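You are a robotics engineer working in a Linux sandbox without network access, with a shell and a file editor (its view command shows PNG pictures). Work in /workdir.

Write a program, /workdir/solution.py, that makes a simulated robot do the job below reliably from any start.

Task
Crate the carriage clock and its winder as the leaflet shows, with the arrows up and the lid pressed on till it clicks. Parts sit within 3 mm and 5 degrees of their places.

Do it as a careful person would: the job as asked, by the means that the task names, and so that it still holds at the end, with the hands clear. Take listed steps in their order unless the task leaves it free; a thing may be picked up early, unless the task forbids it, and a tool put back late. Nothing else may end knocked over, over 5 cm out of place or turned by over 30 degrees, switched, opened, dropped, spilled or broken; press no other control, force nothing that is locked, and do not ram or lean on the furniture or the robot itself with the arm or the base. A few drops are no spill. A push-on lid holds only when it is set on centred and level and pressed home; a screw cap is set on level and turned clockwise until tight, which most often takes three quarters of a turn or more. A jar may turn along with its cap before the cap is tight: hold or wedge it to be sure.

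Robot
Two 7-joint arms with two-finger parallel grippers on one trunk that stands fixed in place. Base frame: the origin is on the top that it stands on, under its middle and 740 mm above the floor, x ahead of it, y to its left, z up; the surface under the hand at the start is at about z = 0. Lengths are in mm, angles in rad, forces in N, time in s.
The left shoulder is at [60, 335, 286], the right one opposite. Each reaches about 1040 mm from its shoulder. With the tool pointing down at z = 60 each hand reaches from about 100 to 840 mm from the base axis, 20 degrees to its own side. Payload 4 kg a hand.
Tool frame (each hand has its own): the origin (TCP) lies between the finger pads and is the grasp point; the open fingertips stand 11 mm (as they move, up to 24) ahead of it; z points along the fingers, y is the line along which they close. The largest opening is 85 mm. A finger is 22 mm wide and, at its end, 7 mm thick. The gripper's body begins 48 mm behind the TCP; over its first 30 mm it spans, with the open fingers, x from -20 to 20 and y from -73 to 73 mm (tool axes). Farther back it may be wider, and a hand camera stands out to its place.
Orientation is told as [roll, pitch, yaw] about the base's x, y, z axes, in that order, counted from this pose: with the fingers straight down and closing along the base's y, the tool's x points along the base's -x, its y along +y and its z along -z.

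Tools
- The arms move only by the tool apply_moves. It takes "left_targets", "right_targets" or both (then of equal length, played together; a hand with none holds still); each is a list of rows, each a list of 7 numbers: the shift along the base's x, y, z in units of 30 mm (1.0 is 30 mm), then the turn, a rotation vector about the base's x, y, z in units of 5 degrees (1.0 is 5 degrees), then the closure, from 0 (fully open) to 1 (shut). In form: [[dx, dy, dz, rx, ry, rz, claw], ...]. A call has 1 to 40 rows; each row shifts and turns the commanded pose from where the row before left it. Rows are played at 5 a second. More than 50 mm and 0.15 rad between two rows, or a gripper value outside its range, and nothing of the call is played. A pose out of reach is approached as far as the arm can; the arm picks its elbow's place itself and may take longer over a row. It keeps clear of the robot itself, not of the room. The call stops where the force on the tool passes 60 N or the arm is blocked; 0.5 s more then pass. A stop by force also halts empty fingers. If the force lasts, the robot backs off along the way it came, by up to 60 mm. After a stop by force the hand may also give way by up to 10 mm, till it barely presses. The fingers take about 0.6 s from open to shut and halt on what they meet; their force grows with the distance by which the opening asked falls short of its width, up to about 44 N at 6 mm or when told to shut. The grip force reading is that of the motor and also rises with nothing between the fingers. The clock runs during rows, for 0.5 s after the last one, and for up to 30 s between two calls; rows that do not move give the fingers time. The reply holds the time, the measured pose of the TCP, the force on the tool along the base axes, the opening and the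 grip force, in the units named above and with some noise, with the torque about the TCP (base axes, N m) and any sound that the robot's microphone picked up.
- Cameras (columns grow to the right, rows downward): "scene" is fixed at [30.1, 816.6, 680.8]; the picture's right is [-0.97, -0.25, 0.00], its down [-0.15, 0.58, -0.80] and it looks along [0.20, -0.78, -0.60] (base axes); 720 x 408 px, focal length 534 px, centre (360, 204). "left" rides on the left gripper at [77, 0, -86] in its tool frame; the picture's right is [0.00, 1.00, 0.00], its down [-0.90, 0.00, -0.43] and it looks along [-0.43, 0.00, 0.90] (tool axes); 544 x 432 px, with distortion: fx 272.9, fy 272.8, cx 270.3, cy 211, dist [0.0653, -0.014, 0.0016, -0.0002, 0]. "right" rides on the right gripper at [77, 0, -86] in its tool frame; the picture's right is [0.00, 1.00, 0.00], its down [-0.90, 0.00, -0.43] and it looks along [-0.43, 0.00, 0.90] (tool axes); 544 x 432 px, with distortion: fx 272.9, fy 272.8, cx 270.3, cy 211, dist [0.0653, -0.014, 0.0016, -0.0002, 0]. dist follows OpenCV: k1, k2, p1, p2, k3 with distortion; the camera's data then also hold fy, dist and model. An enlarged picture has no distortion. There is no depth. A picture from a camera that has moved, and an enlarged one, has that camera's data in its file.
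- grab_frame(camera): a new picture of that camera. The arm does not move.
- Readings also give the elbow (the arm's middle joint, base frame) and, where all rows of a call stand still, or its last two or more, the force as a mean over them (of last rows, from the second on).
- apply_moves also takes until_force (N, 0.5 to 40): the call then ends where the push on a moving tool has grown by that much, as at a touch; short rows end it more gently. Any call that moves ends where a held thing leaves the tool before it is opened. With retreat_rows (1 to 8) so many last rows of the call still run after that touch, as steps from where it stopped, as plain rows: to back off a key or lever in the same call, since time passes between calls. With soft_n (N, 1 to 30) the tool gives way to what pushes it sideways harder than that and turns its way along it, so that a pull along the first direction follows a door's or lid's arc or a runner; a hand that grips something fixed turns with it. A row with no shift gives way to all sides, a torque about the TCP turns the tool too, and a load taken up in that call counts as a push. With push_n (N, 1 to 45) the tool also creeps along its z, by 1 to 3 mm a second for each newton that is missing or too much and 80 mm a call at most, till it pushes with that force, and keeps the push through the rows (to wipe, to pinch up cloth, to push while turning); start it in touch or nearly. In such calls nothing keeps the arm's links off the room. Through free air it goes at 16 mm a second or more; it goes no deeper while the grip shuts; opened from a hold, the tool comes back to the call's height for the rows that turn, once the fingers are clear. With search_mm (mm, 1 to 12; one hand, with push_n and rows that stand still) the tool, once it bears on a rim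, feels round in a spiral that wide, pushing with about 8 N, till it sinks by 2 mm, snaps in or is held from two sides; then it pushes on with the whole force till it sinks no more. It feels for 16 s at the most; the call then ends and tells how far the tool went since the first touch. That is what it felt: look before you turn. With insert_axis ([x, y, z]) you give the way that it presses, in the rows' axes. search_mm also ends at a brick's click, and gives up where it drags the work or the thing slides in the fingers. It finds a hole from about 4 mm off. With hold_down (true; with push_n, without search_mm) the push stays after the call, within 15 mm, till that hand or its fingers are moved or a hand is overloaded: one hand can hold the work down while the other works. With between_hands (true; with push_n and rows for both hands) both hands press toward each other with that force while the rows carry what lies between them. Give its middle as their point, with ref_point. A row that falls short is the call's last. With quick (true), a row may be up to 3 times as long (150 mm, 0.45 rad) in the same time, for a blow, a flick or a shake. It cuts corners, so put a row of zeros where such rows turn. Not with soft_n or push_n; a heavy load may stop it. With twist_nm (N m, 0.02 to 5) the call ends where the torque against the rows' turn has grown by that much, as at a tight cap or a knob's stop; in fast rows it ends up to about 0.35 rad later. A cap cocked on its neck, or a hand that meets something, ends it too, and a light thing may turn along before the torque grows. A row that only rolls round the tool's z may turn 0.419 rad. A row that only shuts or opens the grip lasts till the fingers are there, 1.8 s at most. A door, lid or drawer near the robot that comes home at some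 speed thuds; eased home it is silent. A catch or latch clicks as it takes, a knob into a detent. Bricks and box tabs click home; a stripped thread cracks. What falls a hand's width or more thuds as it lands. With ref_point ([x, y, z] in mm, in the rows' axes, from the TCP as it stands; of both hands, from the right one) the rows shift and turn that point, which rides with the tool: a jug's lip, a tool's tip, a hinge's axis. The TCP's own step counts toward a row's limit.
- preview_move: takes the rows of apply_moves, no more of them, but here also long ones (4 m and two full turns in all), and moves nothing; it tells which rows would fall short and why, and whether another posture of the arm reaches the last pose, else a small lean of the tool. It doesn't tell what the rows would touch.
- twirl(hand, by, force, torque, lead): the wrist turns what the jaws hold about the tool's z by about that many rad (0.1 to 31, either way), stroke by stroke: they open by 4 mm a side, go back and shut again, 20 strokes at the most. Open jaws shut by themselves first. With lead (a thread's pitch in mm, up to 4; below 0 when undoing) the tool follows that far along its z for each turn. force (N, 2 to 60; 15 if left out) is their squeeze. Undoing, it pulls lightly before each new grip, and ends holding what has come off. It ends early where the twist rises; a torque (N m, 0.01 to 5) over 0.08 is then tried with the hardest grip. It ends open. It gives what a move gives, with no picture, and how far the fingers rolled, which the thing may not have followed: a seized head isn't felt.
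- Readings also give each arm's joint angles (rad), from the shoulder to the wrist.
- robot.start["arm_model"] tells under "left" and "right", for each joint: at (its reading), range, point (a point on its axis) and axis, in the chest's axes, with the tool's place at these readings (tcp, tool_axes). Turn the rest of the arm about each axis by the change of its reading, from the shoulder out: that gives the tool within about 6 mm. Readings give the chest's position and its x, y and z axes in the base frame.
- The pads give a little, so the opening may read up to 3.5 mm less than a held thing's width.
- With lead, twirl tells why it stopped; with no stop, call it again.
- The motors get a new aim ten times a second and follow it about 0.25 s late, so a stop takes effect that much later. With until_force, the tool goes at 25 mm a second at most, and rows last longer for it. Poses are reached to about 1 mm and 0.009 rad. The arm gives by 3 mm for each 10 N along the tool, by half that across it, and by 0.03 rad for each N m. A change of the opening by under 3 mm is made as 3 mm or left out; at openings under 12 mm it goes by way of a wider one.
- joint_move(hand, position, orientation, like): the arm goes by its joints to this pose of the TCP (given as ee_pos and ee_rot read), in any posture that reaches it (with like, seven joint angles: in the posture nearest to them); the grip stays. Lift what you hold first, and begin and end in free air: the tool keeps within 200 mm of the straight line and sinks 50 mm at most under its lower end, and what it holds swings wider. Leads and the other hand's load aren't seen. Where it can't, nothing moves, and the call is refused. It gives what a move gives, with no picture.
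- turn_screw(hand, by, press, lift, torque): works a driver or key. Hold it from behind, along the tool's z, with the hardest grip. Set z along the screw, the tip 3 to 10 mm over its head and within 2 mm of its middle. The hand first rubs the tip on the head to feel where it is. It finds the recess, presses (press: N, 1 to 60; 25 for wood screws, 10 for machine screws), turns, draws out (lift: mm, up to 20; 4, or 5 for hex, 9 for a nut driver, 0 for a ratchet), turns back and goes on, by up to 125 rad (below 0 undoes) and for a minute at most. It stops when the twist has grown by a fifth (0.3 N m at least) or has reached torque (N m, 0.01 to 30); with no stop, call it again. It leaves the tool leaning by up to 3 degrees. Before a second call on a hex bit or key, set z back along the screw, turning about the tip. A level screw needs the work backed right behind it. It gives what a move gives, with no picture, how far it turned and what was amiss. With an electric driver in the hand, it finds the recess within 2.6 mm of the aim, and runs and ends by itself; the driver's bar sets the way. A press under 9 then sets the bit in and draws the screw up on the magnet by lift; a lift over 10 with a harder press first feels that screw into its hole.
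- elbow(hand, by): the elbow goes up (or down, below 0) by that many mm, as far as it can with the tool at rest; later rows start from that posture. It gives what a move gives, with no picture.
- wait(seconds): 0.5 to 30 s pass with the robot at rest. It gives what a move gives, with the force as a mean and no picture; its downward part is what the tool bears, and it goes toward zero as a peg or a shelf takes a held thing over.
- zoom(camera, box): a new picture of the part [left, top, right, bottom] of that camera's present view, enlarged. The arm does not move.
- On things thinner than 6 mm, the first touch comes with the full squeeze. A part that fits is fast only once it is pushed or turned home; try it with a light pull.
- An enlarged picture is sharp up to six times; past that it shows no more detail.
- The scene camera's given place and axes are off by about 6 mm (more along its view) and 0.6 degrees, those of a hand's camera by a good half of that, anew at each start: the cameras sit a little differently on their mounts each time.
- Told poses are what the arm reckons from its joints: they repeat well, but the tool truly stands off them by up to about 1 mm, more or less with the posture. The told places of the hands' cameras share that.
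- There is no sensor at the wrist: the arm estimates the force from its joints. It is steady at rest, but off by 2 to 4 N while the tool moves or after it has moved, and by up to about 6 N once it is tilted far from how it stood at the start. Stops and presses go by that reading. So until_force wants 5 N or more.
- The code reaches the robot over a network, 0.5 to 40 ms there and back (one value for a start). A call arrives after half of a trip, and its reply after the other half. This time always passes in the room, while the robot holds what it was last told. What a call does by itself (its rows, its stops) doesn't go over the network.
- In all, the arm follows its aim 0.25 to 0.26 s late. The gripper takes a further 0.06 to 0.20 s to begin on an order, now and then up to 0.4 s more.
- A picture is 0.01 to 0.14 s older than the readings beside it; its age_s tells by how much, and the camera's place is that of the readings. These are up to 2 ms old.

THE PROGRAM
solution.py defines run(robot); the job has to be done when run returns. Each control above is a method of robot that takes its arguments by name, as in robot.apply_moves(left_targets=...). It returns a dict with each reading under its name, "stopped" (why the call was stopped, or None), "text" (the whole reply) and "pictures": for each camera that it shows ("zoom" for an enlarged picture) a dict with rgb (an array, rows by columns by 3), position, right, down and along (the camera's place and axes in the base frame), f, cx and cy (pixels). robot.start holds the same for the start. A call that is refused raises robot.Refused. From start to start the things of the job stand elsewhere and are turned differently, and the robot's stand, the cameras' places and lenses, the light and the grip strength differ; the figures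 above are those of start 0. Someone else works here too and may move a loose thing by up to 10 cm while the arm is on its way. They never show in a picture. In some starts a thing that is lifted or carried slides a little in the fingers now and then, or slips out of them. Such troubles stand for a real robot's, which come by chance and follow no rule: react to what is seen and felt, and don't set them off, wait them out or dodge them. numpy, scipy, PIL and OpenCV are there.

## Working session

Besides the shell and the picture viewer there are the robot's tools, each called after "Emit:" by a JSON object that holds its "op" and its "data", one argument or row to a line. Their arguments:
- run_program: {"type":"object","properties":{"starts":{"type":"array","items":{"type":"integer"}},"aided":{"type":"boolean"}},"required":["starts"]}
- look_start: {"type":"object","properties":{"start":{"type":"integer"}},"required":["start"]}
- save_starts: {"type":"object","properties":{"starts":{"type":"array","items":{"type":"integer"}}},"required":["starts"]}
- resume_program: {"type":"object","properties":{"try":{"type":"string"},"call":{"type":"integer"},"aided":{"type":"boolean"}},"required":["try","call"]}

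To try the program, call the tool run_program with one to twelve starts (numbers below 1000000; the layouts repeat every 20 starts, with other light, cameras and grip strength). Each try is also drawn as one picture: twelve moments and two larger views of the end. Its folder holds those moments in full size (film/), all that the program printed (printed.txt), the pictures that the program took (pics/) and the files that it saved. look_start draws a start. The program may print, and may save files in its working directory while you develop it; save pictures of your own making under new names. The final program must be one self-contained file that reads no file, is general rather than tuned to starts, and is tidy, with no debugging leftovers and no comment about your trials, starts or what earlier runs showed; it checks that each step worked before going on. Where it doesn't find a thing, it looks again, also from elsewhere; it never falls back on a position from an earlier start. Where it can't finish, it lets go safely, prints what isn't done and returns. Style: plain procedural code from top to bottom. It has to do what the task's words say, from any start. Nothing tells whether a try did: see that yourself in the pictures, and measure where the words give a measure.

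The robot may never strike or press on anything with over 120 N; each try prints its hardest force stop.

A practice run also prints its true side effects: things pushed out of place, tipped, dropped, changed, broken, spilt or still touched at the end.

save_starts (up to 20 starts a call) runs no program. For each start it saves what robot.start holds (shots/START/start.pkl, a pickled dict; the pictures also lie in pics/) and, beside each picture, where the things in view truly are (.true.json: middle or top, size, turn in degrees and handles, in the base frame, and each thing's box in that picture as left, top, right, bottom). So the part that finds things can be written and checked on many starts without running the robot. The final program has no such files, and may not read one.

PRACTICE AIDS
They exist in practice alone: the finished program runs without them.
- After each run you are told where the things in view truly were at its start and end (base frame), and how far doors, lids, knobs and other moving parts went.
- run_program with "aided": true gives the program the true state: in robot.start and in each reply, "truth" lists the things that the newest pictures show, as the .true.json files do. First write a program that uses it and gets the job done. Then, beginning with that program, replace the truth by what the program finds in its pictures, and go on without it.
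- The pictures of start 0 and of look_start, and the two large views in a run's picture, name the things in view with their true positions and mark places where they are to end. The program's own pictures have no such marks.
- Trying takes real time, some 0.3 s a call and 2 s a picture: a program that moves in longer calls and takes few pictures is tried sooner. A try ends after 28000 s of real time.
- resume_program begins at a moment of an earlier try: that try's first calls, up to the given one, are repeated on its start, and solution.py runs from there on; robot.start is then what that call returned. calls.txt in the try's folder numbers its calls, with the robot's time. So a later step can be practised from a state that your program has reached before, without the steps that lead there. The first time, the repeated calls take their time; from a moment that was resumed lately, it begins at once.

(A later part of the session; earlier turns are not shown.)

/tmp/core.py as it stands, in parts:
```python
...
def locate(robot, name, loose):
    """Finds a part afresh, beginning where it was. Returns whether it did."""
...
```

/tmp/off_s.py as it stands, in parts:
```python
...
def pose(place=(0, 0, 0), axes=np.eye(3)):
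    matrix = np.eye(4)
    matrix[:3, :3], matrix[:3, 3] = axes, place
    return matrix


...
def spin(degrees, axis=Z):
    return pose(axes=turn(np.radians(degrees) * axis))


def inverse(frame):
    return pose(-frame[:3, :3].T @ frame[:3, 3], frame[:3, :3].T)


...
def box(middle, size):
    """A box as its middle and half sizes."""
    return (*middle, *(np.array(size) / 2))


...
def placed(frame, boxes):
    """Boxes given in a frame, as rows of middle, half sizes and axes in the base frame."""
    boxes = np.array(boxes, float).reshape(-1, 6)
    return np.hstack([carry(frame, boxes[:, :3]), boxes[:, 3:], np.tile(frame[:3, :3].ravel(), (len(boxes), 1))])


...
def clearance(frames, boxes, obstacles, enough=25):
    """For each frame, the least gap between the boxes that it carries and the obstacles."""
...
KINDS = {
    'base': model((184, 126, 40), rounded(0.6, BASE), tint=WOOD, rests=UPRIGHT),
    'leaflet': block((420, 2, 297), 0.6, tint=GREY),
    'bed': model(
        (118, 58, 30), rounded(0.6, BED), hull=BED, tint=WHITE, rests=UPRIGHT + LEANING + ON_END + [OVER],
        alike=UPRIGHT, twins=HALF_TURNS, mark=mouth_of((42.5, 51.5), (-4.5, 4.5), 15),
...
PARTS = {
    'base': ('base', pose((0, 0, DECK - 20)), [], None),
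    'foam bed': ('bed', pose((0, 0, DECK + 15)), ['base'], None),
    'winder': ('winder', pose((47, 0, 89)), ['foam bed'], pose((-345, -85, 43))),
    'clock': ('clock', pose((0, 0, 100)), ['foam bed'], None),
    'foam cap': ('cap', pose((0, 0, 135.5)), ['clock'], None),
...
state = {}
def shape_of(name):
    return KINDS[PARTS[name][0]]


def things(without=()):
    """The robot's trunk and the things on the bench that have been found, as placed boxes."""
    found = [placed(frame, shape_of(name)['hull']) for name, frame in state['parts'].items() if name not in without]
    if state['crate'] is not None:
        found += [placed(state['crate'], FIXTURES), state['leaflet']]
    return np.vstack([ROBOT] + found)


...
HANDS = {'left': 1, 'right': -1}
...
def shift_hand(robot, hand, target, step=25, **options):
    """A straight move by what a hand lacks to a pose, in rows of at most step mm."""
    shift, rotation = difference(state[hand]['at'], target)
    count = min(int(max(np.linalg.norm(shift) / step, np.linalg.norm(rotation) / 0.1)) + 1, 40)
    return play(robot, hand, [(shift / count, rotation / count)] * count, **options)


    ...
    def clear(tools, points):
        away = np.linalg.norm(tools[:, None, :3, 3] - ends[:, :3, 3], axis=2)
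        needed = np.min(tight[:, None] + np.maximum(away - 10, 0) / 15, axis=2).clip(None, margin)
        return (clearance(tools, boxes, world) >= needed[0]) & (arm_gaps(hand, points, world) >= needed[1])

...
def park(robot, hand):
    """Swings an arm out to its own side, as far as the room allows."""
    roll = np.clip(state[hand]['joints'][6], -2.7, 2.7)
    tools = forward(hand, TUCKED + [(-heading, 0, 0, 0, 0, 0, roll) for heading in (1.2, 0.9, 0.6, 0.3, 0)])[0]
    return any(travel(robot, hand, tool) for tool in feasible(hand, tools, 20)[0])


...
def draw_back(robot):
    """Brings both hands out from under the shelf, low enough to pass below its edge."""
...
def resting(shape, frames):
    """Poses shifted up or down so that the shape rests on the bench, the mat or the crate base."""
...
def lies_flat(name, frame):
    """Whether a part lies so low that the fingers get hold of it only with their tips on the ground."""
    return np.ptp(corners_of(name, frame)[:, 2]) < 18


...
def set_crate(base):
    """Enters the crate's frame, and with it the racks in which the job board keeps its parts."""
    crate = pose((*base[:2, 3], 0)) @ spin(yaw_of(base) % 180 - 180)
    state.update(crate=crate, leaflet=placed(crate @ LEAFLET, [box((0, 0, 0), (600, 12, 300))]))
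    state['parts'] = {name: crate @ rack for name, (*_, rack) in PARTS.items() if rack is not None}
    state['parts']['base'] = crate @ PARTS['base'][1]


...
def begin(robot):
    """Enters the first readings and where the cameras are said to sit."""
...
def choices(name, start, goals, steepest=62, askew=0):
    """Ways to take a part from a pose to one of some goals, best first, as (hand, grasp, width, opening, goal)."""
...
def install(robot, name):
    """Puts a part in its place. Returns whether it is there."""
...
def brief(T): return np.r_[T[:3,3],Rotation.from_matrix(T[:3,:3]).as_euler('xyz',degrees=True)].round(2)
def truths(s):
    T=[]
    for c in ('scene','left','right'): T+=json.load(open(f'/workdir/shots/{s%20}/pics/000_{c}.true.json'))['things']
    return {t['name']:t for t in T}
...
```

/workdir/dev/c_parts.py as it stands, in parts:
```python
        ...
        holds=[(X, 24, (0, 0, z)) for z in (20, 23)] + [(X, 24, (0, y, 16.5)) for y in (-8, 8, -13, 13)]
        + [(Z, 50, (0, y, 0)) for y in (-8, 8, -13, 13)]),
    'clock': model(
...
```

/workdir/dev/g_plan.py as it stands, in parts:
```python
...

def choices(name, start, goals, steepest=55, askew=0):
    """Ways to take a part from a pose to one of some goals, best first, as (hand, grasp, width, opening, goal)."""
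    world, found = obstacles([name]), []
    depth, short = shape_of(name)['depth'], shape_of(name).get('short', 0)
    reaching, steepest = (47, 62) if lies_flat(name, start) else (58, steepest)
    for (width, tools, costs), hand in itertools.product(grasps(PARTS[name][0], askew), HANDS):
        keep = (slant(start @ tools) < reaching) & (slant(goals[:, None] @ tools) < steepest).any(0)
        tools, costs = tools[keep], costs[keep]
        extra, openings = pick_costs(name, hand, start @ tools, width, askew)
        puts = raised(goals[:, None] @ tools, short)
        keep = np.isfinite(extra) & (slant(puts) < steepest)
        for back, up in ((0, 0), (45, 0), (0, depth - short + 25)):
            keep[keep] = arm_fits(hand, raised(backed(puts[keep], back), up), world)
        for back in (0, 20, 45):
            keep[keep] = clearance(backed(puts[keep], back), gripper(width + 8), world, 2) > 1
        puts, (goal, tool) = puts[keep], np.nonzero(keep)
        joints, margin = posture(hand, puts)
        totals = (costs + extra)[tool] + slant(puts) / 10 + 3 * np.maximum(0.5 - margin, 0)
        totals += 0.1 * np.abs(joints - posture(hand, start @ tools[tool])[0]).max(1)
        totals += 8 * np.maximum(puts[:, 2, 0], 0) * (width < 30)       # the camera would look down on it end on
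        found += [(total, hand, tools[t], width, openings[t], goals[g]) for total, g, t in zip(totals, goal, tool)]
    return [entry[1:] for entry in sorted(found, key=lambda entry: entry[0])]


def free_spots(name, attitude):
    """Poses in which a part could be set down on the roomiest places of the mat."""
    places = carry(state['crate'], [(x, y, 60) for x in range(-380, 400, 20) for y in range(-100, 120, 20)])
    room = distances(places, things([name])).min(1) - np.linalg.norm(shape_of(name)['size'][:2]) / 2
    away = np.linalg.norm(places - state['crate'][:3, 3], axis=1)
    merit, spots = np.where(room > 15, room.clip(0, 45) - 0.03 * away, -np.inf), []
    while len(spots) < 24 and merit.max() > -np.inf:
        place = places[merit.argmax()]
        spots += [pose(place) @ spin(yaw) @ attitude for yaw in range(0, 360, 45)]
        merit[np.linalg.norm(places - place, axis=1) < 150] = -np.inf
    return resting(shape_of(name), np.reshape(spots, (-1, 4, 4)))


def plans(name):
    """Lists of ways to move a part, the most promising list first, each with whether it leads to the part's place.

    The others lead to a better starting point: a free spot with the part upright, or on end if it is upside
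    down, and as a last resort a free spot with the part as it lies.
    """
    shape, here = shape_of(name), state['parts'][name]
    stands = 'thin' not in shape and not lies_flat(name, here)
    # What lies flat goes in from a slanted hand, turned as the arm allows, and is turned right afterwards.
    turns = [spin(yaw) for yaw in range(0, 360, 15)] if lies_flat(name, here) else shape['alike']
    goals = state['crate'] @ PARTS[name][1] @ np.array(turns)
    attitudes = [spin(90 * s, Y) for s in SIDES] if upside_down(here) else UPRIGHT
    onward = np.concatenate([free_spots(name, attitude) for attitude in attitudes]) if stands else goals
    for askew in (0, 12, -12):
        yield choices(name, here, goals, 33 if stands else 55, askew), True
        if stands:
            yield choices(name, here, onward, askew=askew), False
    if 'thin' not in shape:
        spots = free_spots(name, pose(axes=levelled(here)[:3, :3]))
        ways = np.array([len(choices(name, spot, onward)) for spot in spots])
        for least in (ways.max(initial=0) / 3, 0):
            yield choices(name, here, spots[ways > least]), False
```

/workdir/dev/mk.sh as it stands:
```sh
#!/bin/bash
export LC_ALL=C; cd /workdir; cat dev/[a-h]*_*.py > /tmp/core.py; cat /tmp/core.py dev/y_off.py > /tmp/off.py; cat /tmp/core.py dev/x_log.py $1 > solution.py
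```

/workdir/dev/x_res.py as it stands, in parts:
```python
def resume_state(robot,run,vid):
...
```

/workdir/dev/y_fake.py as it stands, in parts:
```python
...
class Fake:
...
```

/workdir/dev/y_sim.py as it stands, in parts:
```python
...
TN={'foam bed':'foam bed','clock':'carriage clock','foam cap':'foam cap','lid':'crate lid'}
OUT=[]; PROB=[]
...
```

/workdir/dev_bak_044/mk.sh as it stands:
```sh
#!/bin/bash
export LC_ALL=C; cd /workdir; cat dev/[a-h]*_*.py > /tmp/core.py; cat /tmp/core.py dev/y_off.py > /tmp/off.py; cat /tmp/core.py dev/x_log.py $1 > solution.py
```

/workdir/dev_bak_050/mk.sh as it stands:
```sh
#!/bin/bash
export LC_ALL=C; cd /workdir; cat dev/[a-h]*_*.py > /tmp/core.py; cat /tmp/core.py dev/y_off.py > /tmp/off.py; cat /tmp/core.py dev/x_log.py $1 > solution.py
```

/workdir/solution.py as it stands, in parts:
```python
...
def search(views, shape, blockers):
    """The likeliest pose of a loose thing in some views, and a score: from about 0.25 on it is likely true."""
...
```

```bash
cd /workdir; cat > /tmp/sub.py <<'E'
import glob
def sub(old,new,n=1):
    hits=[f for f in sorted(glob.glob('/workdir/dev/[a-h]*_*.py')) if old in open(f).read()]
    assert len(hits)==1,(old,hits); s=open(hits[0]).read(); assert s.count(old)==n,(old,s.count(old)); open(hits[0],'w').write(s.replace(old,new))
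E
python3 - <<'E'
exec(open('/tmp/sub.py').read())
sub("def choices(name, start, goals, steepest=55, askew=0):","def choices(name, start, goals, steepest=62, askew=0):")
sub("    reaching, steepest = (47, 62) if lies_flat(name, start) else (58, steepest)\n","    reaching = 47 if lies_flat(name, start) else 58\n")
sub("33 if stands else 55, askew)","33 if stands else 62, askew)")
sub("while len(spots) < 24 and","while len(spots) < 36 and")
sub("attitude for yaw in range(0, 360, 45)]","attitude for yaw in range(0, 360, 30)]")
E
bash dev/mk.sh; export OMP_NUM_THREADS=1 OPENBLAS_NUM_THREADS=1; timeout 570 python3 -W ignore dev/y_sim.py "range(20)" "[0,1]" 2>&1 | grep -E "clock|FAIL|NO" | cut -c1-260
```

```text
3/0 t376 cpu4 clock:T6l n86 w62 o84 0/0 [-380, 0, 80] | clock:T1l n43 w62 o84 45/45 [-180, 0, 60]
3/1 t378 cpu4 clock:T6l n67 w62 o84 0/0 [-380, 0, 80] | clock:T1l n43 w62 o84 45/45 [-180, 0, 60]
5/0 t416 cpu4 inder:T0l n2 w24 o46 30/30 | clock:T6l n53 w62 o84 0/0 [180, -40, -103] | clock:T1l n10 w62 o84 30/60 [-380, 0, -90]
5/1 t364 cpu2 inder:T0l n2 w24 o46 30/30 | clock:T1r n5 w62 o70 45/45 [180, -40, -60]
6/0 t378 cpu4 clock:T6l n151 w62 o84 0/0 [180, -20, 85] | clock:T1l n45 w62 o70 45/45 [-380, 0, 120]
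6/1 t381 cpu5 clock:T6l n210 w62 o84 0/0 [180, -20, 85] | clock:T1l n45 w62 o70 45/45 [-380, 0, 120]
14/0 t386 cpu5 clock:T6l n38 w72 o85 15/15 [-180, 0, 47] | clock:T1l n14 w62 o84 30/60 [-380, 0, 60]
14/1 t392 cpu5 clock:T6l n38 w62 o84 0/0 [180, -40, -43] | clock:T1l n15 w62 o84 30/60 [-380, 0, 60]
18/0 t311 cpu2 clock:T1l n12 w62 o84 30/60 [-180, 0, 120]
18/1 t321 cpu2 clock:T1l n1 w62 o84 30/60 [-380, 0, 120]
19/0 t358 cpu2 inder:T0l n2 w24 o46 30/30 | clock:T1l n9 w40 o62 13/60 [-380, 0, 30]
19/1 t358 cpu2 inder:T0l n2 w24 o46 30/30 | clock:T1l n9 w40 o62 13/60 [-380, 0, 30]
```

Emit:
{"op": "run_program", "data": {
  "starts": [254,258,259,263,265,266]
}}

```text
start 254: the program ran to its end; ended at 890 s after 594 calls; force stops 0; side effects: none; picture: runs/062_start254/film.png
truly, at the start (base frame, mm): foam bed middle [327.0, 207.0, 29.0], turned 0.0 degrees; carriage clock middle [548.0, 304.0, 20.0], turned 77.0 degrees; clock winder middle [250.0, 325.0, 43.0], turned -90.0 degrees; foam cap middle [190.0, 130.0, 26.0], turned -70.0 degrees; corner post middle [435.0, 150.0, 78.0], turned -90.0 degrees; corner post middle [435.0, 215.0, 78.0], turned -90.0 degrees; corner post middle [435.0, 280.0, 78.0], turned -90.0 degrees; corner post middle [435.0, 345.0, 78.0], turned -90.0 degrees; long panel middle [450.0, -230.0, 61.0], turned -90.0 degrees; short panel middle [450.0, -375.0, 61.0], turned -90.0 degrees; long panel middle [395.0, -230.0, 61.0], turned -90.0 degrees; short panel middle [395.0, -375.0, 61.0], turned -90.0 degrees; crate lid middle [231.0, -350.0, 31.0], turned -16.0 degrees; crate leaflet middle [608.0, 33.0, 133.0], turned -91.0 degrees; crate base middle [335.0, -20.0, 37.0], turned -90.0 degrees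; crate job board middle [335.0, -20.0, 15.0], turned -90.0 degrees
truly, at the end (base frame, mm): foam bed middle [336.0, -20.0, 69.0], turned -90.0 degrees; carriage clock middle [336.0, -20.0, 100.0], turned -89.0 degrees; corner post middle [378.0, -92.0, 90.0], turned -90.0 degrees; corner post middle [378.0, 52.0, 90.0], turned -90.0 degrees; corner post middle [292.0, -92.0, 90.0], turned -90.0 degrees; corner post middle [292.0, 52.0, 90.0], turned -180.0 degrees; long panel middle [292.0, -20.0, 101.0], turned -90.0 degrees; short panel middle [335.0, 51.0, 101.0], turned 0.0 degrees; crate lid middle [335.0, -20.0, 158.0], turned 90.0 degrees; orange t-shirt middle [321.0, -620.0, 32.0], its own corners (two of the hem, then the upper outer ends) [[236.0, -635.0, 2.0], [313.0, -617.0, 1.0], [369.0, -719.0, 1.0], [264.0, -547.0, 1.0]], the middle of its top edge [411.0, -648.0, 2.0], 20% lying open; towel middle [322.0, 636.0, 21.0], its own corners [[286.0, 609.0, 3.0], [371.0, 531.0, 3.0], [350.0, 793.0, 5.0], [188.0, 637.0, 4.0]], 30% lying open
The clock is crated and the lid is on.
bed:p winder:p clock:l clock:l clock:l clock:l clock:p cap:p p1:p p2:p p3:p p4:p far:p near:p left:p right:p lid:p t 890 pics 180 cpu 59

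start 258: the program ran to its end; ended at 192 s after 113 calls; force stops 0; side effects: none; picture: runs/062_start258/film.png
truly, at the start (base frame, mm): foam bed middle [340.0, 390.0, 29.0], turned -90.0 degrees; carriage clock middle [434.0, 681.0, 20.0], turned -154.0 degrees; clock winder middle [250.0, 525.0, 43.0], turned -90.0 degrees; foam cap middle [212.0, 239.0, 26.0], turned -111.0 degrees; corner post middle [435.0, 350.0, 78.0], turned -90.0 degrees; corner post middle [435.0, 415.0, 78.0], turned -90.0 degrees; corner post middle [435.0, 480.0, 78.0], turned -90.0 degrees; corner post middle [435.0, 545.0, 78.0], turned -90.0 degrees; long panel middle [450.0, -30.0, 61.0], turned -90.0 degrees; short panel middle [450.0, -175.0, 61.0], turned -90.0 degrees; long panel middle [395.0, -30.0, 61.0], turned -90.0 degrees; short panel middle [395.0, -175.0, 61.0], turned -90.0 degrees; crate lid middle [213.0, -148.0, 31.0], turned -46.0 degrees; crate base middle [335.0, 180.0, 37.0], turned -90.0 degrees; crate job board middle [335.0, 180.0, 15.0], turned -90.0 degrees; crate leaflet middle [613.0, 168.0, 133.0], turned -89.0 degrees
truly, at the end (base frame, mm): foam bed middle [336.0, 180.0, 69.0], turned -90.0 degrees; carriage clock middle [434.0, 681.0, 20.0], turned -154.0 degrees; clock winder middle [336.0, 302.0, 17.0], turned -170.0 degrees; foam cap middle [212.0, 239.0, 26.0], turned -111.0 degrees; corner post middle [435.0, 350.0, 78.0], turned -90.0 degrees; corner post middle [435.0, 415.0, 78.0], turned -90.0 degrees; corner post middle [435.0, 480.0, 78.0], turned -90.0 degrees; corner post middle [435.0, 545.0, 78.0], turned -90.0 degrees; long panel middle [450.0, -30.0, 61.0], turned -90.0 degrees; short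 panel middle [450.0, -175.0, 61.0], turned -90.0 degrees; long panel middle [395.0, -30.0, 61.0], turned -90.0 degrees; short panel middle [395.0, -175.0, 61.0], turned -90.0 degrees; crate lid middle [213.0, -148.0, 31.0], turned -46.0 degrees; orange t-shirt middle [321.0, -420.0, 32.0], its own corners (two of the hem, then the upper outer ends) [[236.0, -435.0, 2.0], [313.0, -417.0, 1.0], [369.0, -519.0, 1.0], [264.0, -347.0, 1.0]], the middle of its top edge [411.0, -448.0, 2.0], 20% lying open; towel middle [322.0, 836.0, 21.0], its own corners [[286.0, 809.0, 3.0], [371.0, 731.0, 3.0], [350.0, 993.0, 5.0], [188.0, 837.0, 4.0]], 30% lying open
Not done, not in place: winder, clock, foam cap, post 1, post 2, post 3, post 4, far panel, near panel, left panel, right panel, lid
bed:p winder:l winder:s winder:s winder:s winder:s winder:s winder:s winder:s winder:s winder:s t 192 pics 44 cpu 26

start 259: the program ran to its end; ended at 658 s after 493 calls; force stops 0; side effects: none; picture: runs/062_start259/film.png
truly, at the start (base frame, mm): foam bed middle [262.0, 233.0, 29.0], turned 29.0 degrees; carriage clock middle [466.0, 467.0, 43.0], turned -175.0 degrees; clock winder middle [200.0, 375.0, 43.0], turned -90.0 degrees; foam cap middle [103.0, 198.0, 21.0], turned 138.0 degrees; corner post middle [385.0, 200.0, 78.0], turned -90.0 degrees; corner post middle [385.0, 265.0, 78.0], turned -90.0 degrees; corner post middle [385.0, 330.0, 78.0], turned -90.0 degrees; corner post middle [385.0, 395.0, 78.0], turned -90.0 degrees; long panel middle [400.0, -180.0, 61.0], turned -90.0 degrees; short panel middle [400.0, -325.0, 61.0], turned -90.0 degrees; long panel middle [345.0, -180.0, 61.0], turned -90.0 degrees; short panel middle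 [345.0, -325.0, 61.0], turned -90.0 degrees; crate lid middle [204.0, -279.0, 31.0], turned 106.0 degrees; crate base middle [285.0, 30.0, 37.0], turned -90.0 degrees; crate leaflet middle [562.0, 24.0, 133.0], turned -89.0 degrees; crate job board middle [285.0, 30.0, 15.0], turned -90.0 degrees
truly, at the end (base frame, mm): foam bed middle [285.0, 30.0, 69.0], turned -89.0 degrees; carriage clock middle [286.0, 31.0, 100.0], turned -89.0 degrees; corner post middle [328.0, -42.0, 90.0], turned -90.0 degrees; corner post middle [328.0, 102.0, 90.0], turned -90.0 degrees; corner post middle [242.0, -42.0, 90.0], turned 180.0 degrees; corner post middle [242.0, 102.0, 90.0], turned -180.0 degrees; short panel middle [284.0, 102.0, 101.0], turned 0.0 degrees; crate lid middle [285.0, 30.0, 158.0], turned 90.0 degrees; orange t-shirt middle [271.0, -571.0, 32.0], its own corners (two of the hem, then the upper outer ends) [[186.0, -585.0, 2.0], [263.0, -567.0, 1.0], [319.0, -669.0, 1.0], [214.0, -497.0, 1.0]], the middle of its top edge [361.0, -599.0, 2.0], 20% lying open
The clock is crated and the lid is on.
bed:p winder:p clock:p cap:p p1:p p2:p p3:p p4:p far:p near:p left:p right:p lid:p t 658 pics 155 cpu 31

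start 263: the program ran to its end; ended at 796 s after 583 calls; force stops 0; side effects: none; picture: runs/062_start263/film.png
truly, at the start (base frame, mm): foam bed middle [340.0, 240.0, 29.0], turned -90.0 degrees; carriage clock middle [551.0, 387.0, 20.0], turned -100.0 degrees; clock winder middle [250.0, 375.0, 43.0], turned -90.0 degrees; foam cap middle [164.0, 136.0, 22.0], turned -169.0 degrees; corner post middle [435.0, 200.0, 78.0], turned -90.0 degrees; corner post middle [435.0, 265.0, 78.0], turned -90.0 degrees; corner post middle [435.0, 330.0, 78.0], turned -90.0 degrees; corner post middle [435.0, 395.0, 78.0], turned -90.0 degrees; long panel middle [450.0, -180.0, 61.0], turned -90.0 degrees; short panel middle [450.0, -325.0, 61.0], turned -90.0 degrees; long panel middle [395.0, -180.0, 61.0], turned -90.0 degrees; short panel middle [395.0, -325.0, 61.0], turned -90.0 degrees; crate lid middle [278.0, -278.0, 31.0], turned 165.0 degrees; crate base middle [335.0, 30.0, 37.0], turned -90.0 degrees; crate job board middle [335.0, 30.0, 15.0], turned -90.0 degrees; crate leaflet middle [616.0, -52.0, 133.0], turned -90.0 degrees
truly, at the end (base frame, mm): foam bed middle [336.0, 30.0, 69.0], turned -90.0 degrees; carriage clock middle [335.0, 30.0, 100.0], turned -90.0 degrees; clock winder middle [337.0, -17.0, 89.0], turned -90.0 degrees; foam cap middle [335.0, 30.0, 135.0], turned 90.0 degrees; corner post middle [378.0, -42.0, 90.0], turned -90.0 degrees; corner post middle [378.0, 102.0, 90.0], turned -90.0 degrees; corner post middle [292.0, -42.0, 90.0], turned -90.0 degrees; corner post middle [292.0, 102.0, 90.0], turned 180.0 degrees; long panel middle [292.0, 30.0, 101.0], turned -90.0 degrees; short panel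 middle [334.0, -42.0, 101.0], turned 0.0 degrees; long panel middle [378.0, 30.0, 101.0], turned -90.0 degrees; crate lid middle [335.0, 30.0, 158.0], turned -90.0 degrees; orange t-shirt middle [321.0, -570.0, 32.0], its own corners (two of the hem, then the upper outer ends) [[236.0, -585.0, 2.0], [313.0, -567.0, 1.0], [369.0, -669.0, 1.0], [264.0, -497.0, 1.0]], the middle of its top edge [411.0, -598.0, 2.0], 20% lying open; towel middle [322.0, 686.0, 21.0], its own corners [[286.0, 659.0, 3.0], [371.0, 581.0, 3.0], [350.0, 843.0, 5.0], [188.0, 687.0, 4.0]], 30% lying open
The clock is crated and the lid is on.
bed:p winder:p clock:l clock:l clock:p cap:p p1:p p2:p p3:p p4:l p4:l p4:p far:p near:p left:p right:p lid:p t 796 pics 184 cpu 37

start 265: the program ran to its end; ended at 793 s after 555 calls; force stops 0; side effects: none; picture: runs/062_start265/film.png
truly, at the start (base frame, mm): foam bed middle [273.0, 256.0, 29.0], turned 50.0 degrees; carriage clock middle [329.0, 538.0, 20.0], turned -13.0 degrees; clock winder middle [200.0, 375.0, 43.0], turned -90.0 degrees; foam cap middle [95.0, 165.0, 20.0], turned 128.0 degrees; corner post middle [385.0, 200.0, 78.0], turned -90.0 degrees; corner post middle [385.0, 265.0, 78.0], turned -90.0 degrees; corner post middle [385.0, 330.0, 78.0], turned -90.0 degrees; corner post middle [385.0, 395.0, 78.0], turned -90.0 degrees; long panel middle [400.0, -180.0, 61.0], turned -90.0 degrees; short panel middle [400.0, -325.0, 61.0], turned -90.0 degrees; long panel middle [345.0, -180.0, 61.0], turned -90.0 degrees; short panel middle [345.0, -325.0, 61.0], turned -90.0 degrees; crate lid middle [214.0, -331.0, 31.0], turned -64.0 degrees; crate base middle [285.0, 30.0, 37.0], turned -90.0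 degrees; crate leaflet middle [556.0, 33.0, 133.0], turned -91.0 degrees; crate job board middle [285.0, 30.0, 15.0], turned -90.0 degrees
truly, at the end (base frame, mm): corner post middle [328.0, -42.0, 90.0], turned -90.0 degrees; corner post middle [328.0, 102.0, 90.0], turned -90.0 degrees; corner post middle [242.0, -42.0, 90.0], turned 180.0 degrees; corner post middle [242.0, 102.0, 90.0], turned -180.0 degrees; long panel middle [243.0, 30.0, 101.0], turned -90.0 degrees; crate lid middle [285.0, 30.0, 158.0], turned -90.0 degrees; orange t-shirt middle [271.0, -570.0, 32.0], its own corners (two of the hem, then the upper outer ends) [[186.0, -585.0, 2.0], [263.0, -567.0, 1.0], [319.0, -669.0, 1.0], [214.0, -497.0, 1.0]], the middle of its top edge [361.0, -598.0, 2.0], 20% lying open; towel middle [272.0, 686.0, 21.0], its own corners [[236.0, 659.0, 3.0], [322.0, 582.0, 3.0], [300.0, 843.0, 5.0], [138.0, 687.0, 4.0]], 30% lying open
The clock is crated and the lid is on.
bed:p winder:p clock:l clock:l clock:p cap:p p1:p p2:p p3:p p4:p far:p near:p left:p right:p lid:p t 793 pics 171 cpu 41

start 266: the program ran to its end; ended at 776 s after 557 calls; force stops 0; side effects: none; picture: runs/062_start266/film.png
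truly, at the start (base frame, mm): foam bed middle [305.0, 332.0, 29.0], turned -88.0 degrees; carriage clock middle [255.0, 629.0, 20.0], turned -155.0 degrees; clock winder middle [200.0, 475.0, 43.0], turned -90.0 degrees; foam cap middle [109.0, 111.0, 20.0], turned 85.0 degrees; corner post middle [385.0, 300.0, 78.0], turned -90.0 degrees; corner post middle [385.0, 365.0, 78.0], turned -90.0 degrees; corner post middle [385.0, 430.0, 78.0], turned -90.0 degrees; corner post middle [385.0, 495.0, 78.0], turned -90.0 degrees; long panel middle [400.0, -80.0, 61.0], turned -90.0 degrees; short panel middle [400.0, -225.0, 61.0], turned -90.0 degrees; long panel middle [345.0, -80.0, 61.0], turned -90.0 degrees; short panel middle [345.0, -225.0, 61.0], turned -90.0 degrees; crate lid middle [141.0, -185.0, 31.0], turned -165.0 degrees; crate base middle [285.0, 130.0, 37.0], turned -90.0 degrees; crate leaflet middle [556.0, 144.0, 133.0], turned -91.0 degrees; crate job board middle [285.0, 130.0, 15.0], turned -90.0 degrees
truly, at the end (base frame, mm): foam bed middle [286.0, 130.0, 69.0], turned -90.0 degrees; carriage clock middle [286.0, 130.0, 100.0], turned -90.0 degrees; clock winder middle [286.0, 83.0, 89.0], turned -90.0 degrees; foam cap middle [286.0, 131.0, 135.0], turned 90.0 degrees; corner post middle [328.0, 58.0, 90.0], turned -90.0 degrees; corner post middle [328.0, 202.0, 90.0], turned -90.0 degrees; corner post middle [242.0, 58.0, 90.0], turned -90.0 degrees; corner post middle [242.0, 202.0, 90.0], turned -90.0 degrees; long panel middle [242.0, 130.0, 101.0], turned -90.0 degrees; long panel middle [328.0, 130.0, 101.0], turned -90.0 degrees; crate lid middle [285.0, 130.0, 158.0], turned -90.0 degrees; orange t-shirt middle [271.0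, -470.0, 32.0], its own corners (two of the hem, then the upper outer ends) [[186.0, -485.0, 2.0], [263.0, -467.0, 1.0], [319.0, -569.0, 1.0], [214.0, -397.0, 1.0]], the middle of its top edge [361.0, -498.0, 2.0], 20% lying open; towel middle [272.0, 786.0, 21.0], its own corners [[236.0, 759.0, 3.0], [321.0, 681.0, 3.0], [300.0, 943.0, 5.0], [138.0, 787.0, 4.0]], 30% lying open
The clock is crated and the lid is on.
bed:p winder:p clock:l clock:l clock:p cap:p p1:p p2:p p3:l p3:p p4:p far:p near:p left:p right:p lid:p t 776 pics 175 cpu 37
```

```bash
cd /workdir; dev/odd 062 6 | cut -c1-150; dev/lg 062_start258 "plan winder" 34 1 | cut -c1-170; grep -h "plan clock\|clock ==>" runs/062_start254/log.txt | cut -c1-150
```

```text
062_start254 bed:p winder:p clock:l clock:l clock:l clock:l clock:p cap:p p1:p p2:p p3:p p4:p far:p near:p left:p right:p lid:p t 890 pics 180 cpu 59
[130 228] refit #60 see_part v[38] UNSEEN sup [0.01, 0.01, 0.01, 0.19] n 253 d [0. 0.] [-178.8 -1.3 34.4 89.9 0.2 -42.9] 
062_start258 bed:p winder:l winder:s winder:s winder:s winder:s winder:s winder:s winder:s winder:s winder:s t 192 pics 44 cpu 26
[70 102] joint l [-135.3 4.5 234. ] F [-0.5, 1.0, -0.4] o 13.5 STOP ['heard: thud', 'stopped (left hand): the held thing left the tool; 
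[70 102] travel FAILED 
[76 116] refit #19 inspect v[25, 26] UNSEEN sup [0.18, 0.28, 0.32, 0.36] n 211 d [0. 0.] [-135.1 4.5 39.1 0.5 0.2 -109. ] 
[76 116] inspect -> False 
[80 124] move_part winder ==> stuck 1.5s
[84 138] move_part winder ==> stuck 1.4s
062_start259 bed:p winder:p clock:p cap:p p1:p p2:p p3:p p4:p far:p near:p left:p right:p lid:p t 658 pics 155 cpu 31
062_start263 bed:p winder:p clock:l clock:l clock:p cap:p p1:p p2:p p3:p p4:l p4:l p4:p far:p near:p left:p right:p lid:p t 796 pics 184 cpu 37
[50 84] apply r [-0.1 1.6 85.6] F [-1.3, 0.2, 1.0] o 53.4 {'until_force': 8} STOP ['stopped in row 10 (right hand): the held thing left the tool; 
[330 463] apply l [-364.7 100.8 178.3] F [0.7, -0.8, -0.3] o 10.5 STOP ['stopped in row 6 (left hand): the held thing left the tool; 
[332 465] pick -> False 
[349 489] apply l [-382.9 99.5 171.7] F [1.1, 0.1, -2.4] o 10.5 STOP ['stopped in row 6 (left hand): the held thing left the tool; 
[351 491] pick -> False 
[355 497] refit #137 inspect v[108, 109] UNSEEN sup [0.25, 0.44, 0.48, 0.45] n 534 d [0. 0.] [-373.5 101. 77.2 1.3 -9.9 -0. ] 
062_start265 bed:p winder:p clock:l clock:l clock:p cap:p p1:p p2:p p3:p p4:p far:p near:p left:p right:p lid:p t 793 pics 171 cpu 41
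[154 277] apply r [174. -44.7 78.2] F [0.2, 0.7, -1.2] o 62.0 {'until_force': 8} STOP ["stopped in row 9 (right hand): the force on the tool changed b
062_start266 bed:p winder:p clock:l clock:l clock:p cap:p p1:p p2:p p3:l p3:p p4:p far:p near:p left:p right:p lid:p t 776 pics 175 cpu 37
[304 447] apply l [-300.7 101.2 176.9] F [1.5, 0.6, -0.6] o 9.9 STOP ['stopped in row 6 (left hand): the held thing left the tool; 
[306 449] pick -> False 
[359 520] apply l [-71.9 -40.4 168.2] F [0.6, -1.1, -1.8] o 20.0 {'until_force': 8} STOP ["stopped in row 11 (left hand): the force on the tool change
[51 75] plan winder tier 0 n 43 final True left w 24 o 46.0 slant 0/0 goal [47 0 89 0 0 180.]
[52 76] apply l [-0.7 0.7 129.4] F [-0.9, 2.1, -0.3] o 46.3 
[53 81] joint l [46.5 -0.2 161.3] F [-1.1, 1.1, 0.9] o 46.3 
[56 81] fit #13 see_site v[19, 20, 21] sup 0.96 n 220 d [1.23 0.2] [-0.71 0.96 -0.32 -0.02 -0.02 -0.2] 
[57 86] joint l [-345.1 -84.9 132.1] F [-0.3, 0.6, 0.0] o 46.3 
[58 86] refit #15 see_part v[22] sup [0.91, 0.98] n 88 d [2.4 1.1] [-346.4 -83 42.9 1 -0 -0.4] 
[59 88] apply l [-346.5 -84.5 109.5] F [-0.4, 1.1, 0.9] o 46.3 
[60 89] apply l [-346.8 -84 110.2] F [0.1, 0.7, 0.4] o 46.3 
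[61 90] apply l [-346.5 -84.2 109.7] F [0.2, 0.8, 0.1] o 46.3 
[62 91] apply l [-346.3 -84.4 109.9] F [0.4, 0.3, 0.6] o 46.3 
[63 92] apply l [-346.6 -84.3 109.3] F [-0.1, 0.0, -0.1] o 46.3 
[64 92] refit #16 see_part v[23] sup [1.0] n 77 d [0.2 0.1] [-346.3 -83.1 43 1.1 -0 -0.3] 
[65 94] apply l [-346.2 -83.5 77.] F [-2.1, -0.5, 0.6] o 46.3 {'until_force': 12} 
[66 95] apply l [-346.4 -83.4 76.9] F [-1.4, -0.4, 0.1] o 23.9 
[67 97] apply l [-346.5 -83.1 123.2] F [-1.4, 0.3, -0.7] o 23.9 
[68 97] refit #17 see_load v[24] sup [0.94, 0.93] n 80 d [0.2 0.2] [-346.5 -82.8 89.3 0.8 0.1 -0.5] 
[68 97] pick -> True 
[69 100] joint l [-167.9 -11.5 248.] F [-0.8, 0.7, 0.0] o 23.9 
[70 102] joint l [-135.3 4.5 234.] F [-0.5, 1.0, -0.4] o 13.5 STOP ['heard: thud', 'stopped (left hand): the held thing left the tool; the commanded pose is now the measu
[70 102] travel FAILED 
[71 103] apply l [-135.5 3.9 233.8] F [-1.2, 1.2, -0.4] o 32.5 
[72 104] apply l [-136 3.9 279.2] F [-1.3, 0.3, -0.4] o 32.5 
[72 104] move_part winder ==> lost 
[73 111] joint l [-115.5 3.5 176.2] F [-1.8, 0.8, -0.6] o 32.5 
[75 116] joint l [-150 -8.1 176.6] F [-1.3, 0.8, 0.7] o 32.5 
[76 116] refit #19 inspect v[25, 26] UNSEEN sup [0.18, 0.28, 0.32, 0.36] n 211 d [0 0.] [-135.1 4.5 39.1 0.5 0.2 -109.] 
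[76 116] inspect -> False 
[77 121] joint l [-127 11.1 177.1] F [-0.7, 0.4, 0.1] o 32.5 
[79 124] joint l [-66.6 68.4 129.1] F [-2.2, 0.2, 0.3] o 32.5 
[80 124] search (24, 7, 50) v[27, 28] 0.41 [-122.67 2.02 18.36 92.53 -0.72 99.86] 
[80 124] inspect -> True 
[80 124] move_part winder ==> stuck 1.5s
[81 135] joint l [-106.5 23.9 129.1] F [-0.9, -0.1, 0.5] o 32.5 
[83 138] joint l [-120.4 -25.8 123.9] F [0.1, 1.0, 0.7] o 32.5 
[92 137] plan clock tier 7 n 13 final False left w 72 o 85.0 slant 29/30 goal [-180.      0.     34.     90.     -0.    -43.16]
[121 189] move_part clock ==> lost 4.3s
[125 204] plan clock tier 1 n 1 final False right w 62 o 84.0 slant 30/60 goal [180.   -40.    50.     0.     0.   119.87]
[130 228] move_part clock ==> lost 
[136 238] plan clock tier 6 n 342 final False right w 62 o 84.0 slant 1/0 goal [-180.      0.     34.     90.      0.     45.57]
[160 277] move_part clock ==> lost 3.0s
[164 292] plan clock tier 1 n 13 final False left w 62 o 84.0 slant 31/60 goal [-380.      0.     50.      0.      0.     59.87]
[193 346] move_part clock ==> lost 1.1s
[200 365] plan clock tier 0 n 70 final True left w 40 o 62.0 slant 1/0 goal [  0.   0. 100.   0.   0.   0.]
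[234 413] move_part clock ==> placed 1.1s
```

```bash
cd /workdir; python3 - <<'E'
import glob,re,collections,os
C=collections.Counter(); carries=collections.Counter(); n=0; rows=[]
for f in sorted(glob.glob('runs/0[2-6]*/log.txt')):
    d=os.path.dirname(f); src=open(d+'/solution.py').read()
    staged='_install=install' in src or 'FLIP' in src or 'DROP' in src
    L=open(f).read().split('\n'); name=None; k=0
    for i,l in enumerate(L):
        m=re.search(r'\] plan ([a-z ]+?)( \d)? (n|tier) ',l)
        if m: name=m.group(1).replace('far ','').replace('near ','').replace('left ','').replace('right ','')
        if 'pick ->' in l: carries[name]+=1
        if 'held thing left' in l:
            ph='carry' if ' joint ' in l else 'lower' if 'until_force' in l or 'push_n' in l else 'lift/steer'
            C[name,ph]+=1
            if ph=='carry': rows.append((os.path.basename(d),name,'staged'*staged,re.search(r'\[[-\d\. ]+\] F',l[10:]).group(0)[:-2],open(d+'/printed.txt').read().split('\n')[0][:30]))
    n+=1
print(n,dict(carries)); print(sorted(C.items(),key=str))
for r in rows: print(r)
E
```

```text
150 {'foam bed': 187, 'winder': 211, 'clock': 169, 'foam cap': 113, 'post': 385, 'panel': 325, 'lid': 83, None: 14}
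[(('clock', 'carry'), 1), (('clock', 'lower'), 3), (('foam bed', 'carry'), 7), (('foam bed', 'lift/steer'), 14), (('foam bed', 'lower'), 11), (('foam cap', 'carry'), 1), (('foam cap', 'lift/steer'), 23), (('foam cap', 'lower'), 2), (('lid', 'carry'), 1), (('panel', 'carry'), 1), (('panel', 'lift/steer'), 1), (('post', 'carry'), 4), (('post', 'lift/steer'), 5), (('winder', 'carry'), 2), (('winder', 'lift/steer'), 7), ((None, 'carry'), 1), ((None, 'lift/steer'), 3), ((None, 'lower'), 2)]
('025_start42', 'foam bed', '', '[-167.6  -17.3  105.8]', 'Not done: near panel')
('031_start46', 'foam bed', 'staged', '[-134.6   23.1   85. ]', 'The clock is crated and the li')
('031_start46', 'foam bed', 'staged', '[-141.4   22.4   67.6]', 'The clock is crated and the li')
('031_start51', 'foam bed', 'staged', '[  1.1  76.8 107.3]', 'The clock is crated and the li')
('037_start88', 'foam bed', 'staged', '[-108.6   -2.9   95.7]', 'The clock is crated and the li')
('037_start88', 'post', 'staged', '[-98.9  -8.9 187.9]', 'The clock is crated and the li')
('038_start108', 'foam bed', 'staged', '[-106.6   -2.    96.8]', 'The clock is crated and the li')
('039_start123', 'post', '', '[-227.5   41.9  230.8]', 'The clock is crated and the li')
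('040_start122', 'foam cap', '', '[-46.9 -96.1 167.2]', 'The clock is crated and the li')
('041_start142', 'post', '', '[-262.7   90.7  183.8]', 'The clock is crated and the li')
('041_start147', 'panel', '', '[-117.3    0.7  262. ]', 'The clock is crated and the li')
('041_start147', 'lid', '', '[195.2  -2.6 224.5]', 'The clock is crated and the li')
('046_start171', 'winder', 'staged', '[ 85.2  48.4 160.8]', 'The clock is crated and the li')
('048_start194', 'post', '', '[-142.2   25.3  185.9]', 'The clock is crated and the li')
('053_start164', 'clock', 'staged', '[-204.3  -14.3  245.7]', 'solution.py:1578: UserWarning:')
('057_start174', None, 'staged', '[-220.3  -57.7   75.8]', 'solution.py:1586: UserWarning:')
('057_start174', 'foam bed', 'staged', '[-221.1  -27.1   85. ]', 'solution.py:1586: UserWarning:')
('062_start258', 'winder', '', '[-135.3    4.5  234. ]', 'Not done, not in place: winder')
```

```bash
cd /workdir; ls /tmp/*.py | tr '\n' ' '; grep -l "winder" /tmp/*.py | xargs wc -l | tail -30; tail -32 runs/052_start175/solution.py | cut -c1-200
```

```text
/tmp/again.py /tmp/bedonly.py /tmp/clk.py /tmp/core.py /tmp/drop.py /tmp/drop2.py /tmp/drop3.py /tmp/drop4.py /tmp/e.py /tmp/e1.py /tmp/ev.py /tmp/ev2.py /tmp/exp1.py /tmp/flip.py /tmp/flipb.py /tmp/flipc.py /tmp/grid.py /tmp/h1.py /tmp/h2.py /tmp/h3.py /tmp/lib.py /tmp/mv.py /tmp/mv2.py /tmp/mv3.py /tmp/o1.py /tmp/o2.py /tmp/o3.py /tmp/o4.py /tmp/off.py /tmp/off_0.py /tmp/off_old.py /tmp/off_s.py /tmp/off_sim.py /tmp/off_sr.py /tmp/off_y.py /tmp/q.py /tmp/q2.py /tmp/r2.py /tmp/r246.py /tmp/res.py /tmp/s1.py /tmp/short.py /tmp/sub.py /tmp/t1.py /tmp/t10.py /tmp/t2.py /tmp/t3.py /tmp/t4.py /tmp/t5.py /tmp/t6.py /tmp/t7.py /tmp/t8.py /tmp/t9.py /tmp/v1.py /tmp/v2.py /tmp/v3.py /tmp/v4.py      9 /tmp/again.py
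  1533 /tmp/core.py
    29 /tmp/drop.py
    30 /tmp/drop2.py
    22 /tmp/drop3.py
    25 /tmp/drop4.py
    25 /tmp/h2.py
    17 /tmp/h3.py
   451 /tmp/lib.py
  1585 /tmp/off.py
  1585 /tmp/off_0.py
  1425 /tmp/off_old.py
  1585 /tmp/off_s.py
  1408 /tmp/off_sim.py
  1585 /tmp/off_sr.py
  1585 /tmp/off_y.py
    23 /tmp/r246.py
     4 /tmp/short.py
    12 /tmp/t2.py
    11 /tmp/t3.py
    20 /tmp/t4.py
     9 /tmp/v4.py
 12978 total
    CL['res'].append(name.replace('foam ','').replace(' panel','').replace('post ','p')+':'+r[0]); return f"{name} ==> {r}"
wrap('move_part',_mp)
_run=run
def run(robot):
    try: _run(Spy(robot))
    finally:
        pickle.dump(FITS,open('fits.pkl','wb')); print(' '.join(CL['res']),'t',round(CL['t']),'pics',CL['v'],'cpu',round(time.process_time()))


DROP={'winder':1}; ONLY=('foam bed','winder')
_br=bring
def bring(robot,hand,frame):
    arm=state[hand]; name=arm['load']
    if DROP.get(name,0)>0 and np.linalg.norm((frame-state['crate'])[:2,3])<150:
        DROP[name]-=1; rng=np.random.default_rng(int(robot.start['pictures']['scene']['rgb'].sum())+DROP[name])
        P=state['parts'][name]
        for k in range(40):
            mid=P.copy(); w=rng.uniform(0.05,0.6); mid[:3,3]=(1-w)*P[:3,3]+w*frame[:3,3]
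            mid=pose(mid[:3,3])@spin(rng.uniform(-90,90))@pose(axes=mid[:3,:3])@spin(rng.choice([-20,20]),X)
            T=feasible(hand,(mid@inverse(arm['grip']))[None],15)[0]
            if len(T) and travel(robot,hand,T[0]): break
        c=arm['closure']; o=max(0.,1-(arm['width']+7)/85); z=[0,0,0.02,0,0,0]
        log('DROP',name,loc(state['parts'][name]))
        note(robot.apply_moves(**{hand+'_targets':[z+[c],z+[o],z+[o],z+[o]]}))
        note(robot.apply_moves(**{hand+'_targets':[[0]*6+[c]]}))
        CL['res'].append('!'); see_load(robot,hand); return False
    return _br(robot,hand,frame)
_install=install
def install(robot,name):
    if name not in ONLY: return True
    if not _install(robot,name): CL['res'].append('GAVEUP-'+name)
    return True
```

```bash
cd /workdir; cat > /tmp/wd.py <<'E'
import os; os.environ['OMP_NUM_THREADS']=os.environ['OPENBLAS_NUM_THREADS']='1'
import warnings; warnings.simplefilter('ignore')
src=open('/workdir/dev/y_sim.py').read().split("if __name__")[0]; exec(src)
ATTEMPTS=5; NAME='winder'
if 's' in sys.argv[1]: KINDS['winder']['holds']=KINDS['winder']['holds']+[(X,7,(0,y,z)) for z in (-14,-24) for y in (-8,8,-13,13)]
_squeeze=squeeze
def insert(robot,hand,place):
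    shift_hand(robot,hand,place@inverse(state[hand]['grip'])); return True
def one(a):
    n,seed=a; OUT.clear(); T=truths(n); R=Fake(n); begin(R); draw_back(R); rng=np.random.default_rng(seed*100+n); state['chance']=rng
    set_crate(pose((*T['crate base']['centre'][:2],34))@spin(-90))
    if 'crate leaflet' in T: state['leaflet']=placed(pose((*T['crate leaflet']['centre'][:2],0))@spin(-90)@pose((0,0,132.5))@spin(-27,X),[box((0,0,0),(430,12,300))])
    for k,tn in TN.items():
        t=T[tn]; F=pose(t['centre'])@spin(t['yaw'])
        if t['tilt']>80: F=F@spin(180*(seed%2))@spin(-90 if n in(3,5) else 90,X)
        state['parts'][k]=F
    state['parts']['foam bed']=state['crate']@PARTS['foam bed'][1]
    for h in HANDS: park(R,h)
    sh=shape_of(NAME)
    for _ in range(200):
        w=rng.uniform(0,1); p=np.array([-345,-85,0])*(1-w)+w*np.array([-60,0,0])+np.r_[rng.normal(0,35,2),0]
        F=resting(sh,(state['crate']@pose(p)@spin(rng.uniform(0,360))@spin(90,X))[None])
        if F[0,2,3]<20 and clearance(F,placed(pose(),sh['hull']),things([NAME]))[0]>1: state['parts'][NAME]=F[0]; break
    at=state['parts'][NAME]; gap=clearance(at[None],placed(pose(),sh['hull']),things([NAME]))[0]
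    t=time.process_time(); ok=install(R,NAME)
    return ok,n,seed,brief(inverse(state['crate'])@at).round()[[0,1,2,5]].tolist(),round(gap),' | '.join(OUT)[:130],time.process_time()-t
if __name__=='__main__':
    from multiprocessing import Pool
    R=Pool(2).map(one,[(n,s) for n in range(20) for s in range(int(sys.argv[2]))],2)
    print(sys.argv[1],sum(r[0] for r in R),'of',len(R),'direct',sum(r[0] and 'T6' not in r[5] and 'T3' not in r[5] and 'T4' not in r[5] for r in R),np.percentile([r[6] for r in R],[50,90,100]).round(1)); pickle.dump(R,open('/tmp/wd.pkl','wb'))
    for r in R:
        if not r[0]: print(r[1:5],r[5][:70])
E
timeout 280 python3 /tmp/wd.py 0 4;  timeout 290 python3 /tmp/wd.py s 4
```

```text
0 76 of 80 direct 23 [1.7 1.9 7.6]
(0, 2, [-309.0, -123.0, 18.0, 98.0], 25) winder:NONE | winder:NONE | winder:NONE | winder:NONE | winder:NONE
(1, 3, [-131.0, 42.0, 18.0, 62.0], 2) winder:NONE | winder:NONE | winder:NONE | winder:NONE | winder:NONE
(4, 0, [-360.0, -26.0, 18.0, -152.0], 9) winder:NONE | winder:NONE | winder:NONE | winder:NONE | winder:NONE
(9, 3, [-271.0, -32.0, 18.0, 98.0], 24) winder:NONE | winder:NONE | winder:NONE | winder:NONE | winder:NONE
s 77 of 80 direct 23 [ 2.4  2.6 11.1]
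(0, 2, [-309.0, -123.0, 18.0, 98.0], 25) winder:NONE | winder:NONE | winder:NONE | winder:NONE | winder:NONE
(4, 0, [-360.0, -26.0, 18.0, -152.0], 9) winder:NONE | winder:NONE | winder:NONE | winder:NONE | winder:NONE
(9, 3, [-271.0, -32.0, 18.0, 98.0], 24) winder:NONE | winder:NONE | winder:NONE | winder:NONE | winder:NONE
```

```bash
cd /workdir; cat dev/x_res.py; python3 - <<'E'
exec(open('/tmp/sub.py').read())
sub('''        + [(Z, 50, (0, y, 0)) for y in (-8, 8, -13, 13)]),''','''        + [(axis, width, (0, y, z)) for axis, width, z in ((Z, 50, 0), (X, 7, -18)) for y in (-8, 8, -13, 13)]),''')
E
sed -n 70,76p runs/062_start258/calls.txt
```

```text
def resume_state(robot,run,vid):
    import glob
    q=pickle.load(open(glob.glob(f'/workdir/runs/{run}*/v{vid:03d}.pkl')[0],'rb'))
    state.clear(); state.update(q['state']); state.setdefault('chance',np.random.default_rng(0))
    for h in HANDS:
        p=robot.grab_frame(camera=h)['pictures'][h]
        state[h]['lens']=dict(rgb=p['rgb'],f=p['f'],centre=np.array([p['cx'],p['cy']]))
    note(robot.start)
70 101.8 s joint_move
71 103.0 s apply_moves
72 104.3 s apply_moves
73 110.8 s joint_move
74 110.8 s zoom
75 116.3 s joint_move
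76 116.3 s zoom
```

```bash
cd /workdir; cat dev/x_res.py > /tmp/res2.py; cat >> /tmp/res2.py <<'E'
def _run(robot):
    resume_state(robot,'062_start258',25)
    print(locate(robot,'winder',True), install(robot,'winder'), install(robot,'clock'))
E
bash dev/mk.sh /tmp/res2.py; awk 'length>120' /tmp/core.py
```

```text
(no output)
```

Emit:
{"op": "resume_program", "data": {
  "try": "062_start258",
  "call": 73
}}

```text
start 258: the program ran to its end; ended at 368 s after 175 calls; force stops 0; side effects: none; picture: runs/063_start258/film.png
truly, at the start (base frame, mm): foam bed middle [340.0, 390.0, 29.0], turned -90.0 degrees; carriage clock middle [434.0, 681.0, 20.0], turned -154.0 degrees; clock winder middle [250.0, 525.0, 43.0], turned -90.0 degrees; foam cap middle [212.0, 239.0, 26.0], turned -111.0 degrees; corner post middle [435.0, 350.0, 78.0], turned -90.0 degrees; corner post middle [435.0, 415.0, 78.0], turned -90.0 degrees; corner post middle [435.0, 480.0, 78.0], turned -90.0 degrees; corner post middle [435.0, 545.0, 78.0], turned -90.0 degrees; long panel middle [450.0, -30.0, 61.0], turned -90.0 degrees; short panel middle [450.0, -175.0, 61.0], turned -90.0 degrees; long panel middle [395.0, -30.0, 61.0], turned -90.0 degrees; short panel middle [395.0, -175.0, 61.0], turned -90.0 degrees; crate lid middle [213.0, -148.0, 31.0], turned -46.0 degrees; crate base middle [335.0, 180.0, 37.0], turned -90.0 degrees; crate job board middle [335.0, 180.0, 15.0], turned -90.0 degrees; crate leaflet middle [613.0, 168.0, 133.0], turned -89.0 degrees
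truly, at the end (base frame, mm): foam bed middle [336.0, 181.0, 69.0], turned -90.0 degrees; carriage clock middle [337.0, 180.0, 100.0], turned -90.0 degrees; clock winder middle [336.0, 134.0, 89.0], turned 90.0 degrees; foam cap middle [212.0, 239.0, 26.0], turned -111.0 degrees; corner post middle [435.0, 350.0, 78.0], turned -90.0 degrees; corner post middle [435.0, 415.0, 78.0], turned -90.0 degrees; corner post middle [435.0, 480.0, 78.0], turned -90.0 degrees; corner post middle [435.0, 545.0, 78.0], turned -90.0 degrees; long panel middle [450.0, -30.0, 61.0], turned -90.0 degrees; short panel middle [450.0, -175.0, 61.0], turned -90.0 degrees; long panel middle [395.0, -30.0, 61.0], turned -90.0 degrees; crate lid middle [213.0, -148.0, 31.0], turned -46.0 degrees; crate base middle [335.0, 180.0, 37.0], turned -90.0 degrees; crate job board middle [335.0, 180.0, 15.0], turned -90.0 degrees; orange t-shirt middle [321.0, -420.0, 32.0], its own corners (two of the hem, then the upper outer ends) [[236.0, -435.0, 2.0], [313.0, -417.0, 1.0], [369.0, -519.0, 1.0], [264.0, -347.0, 1.0]], the middle of its top edge [411.0, -448.0, 2.0], 20% lying open; crate leaflet middle [613.0, 168.0, 133.0], turned -89.0 degrees
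True True True
winder:l winder:a winder:p clock:l clock:p t 368 pics 50 cpu 18
```

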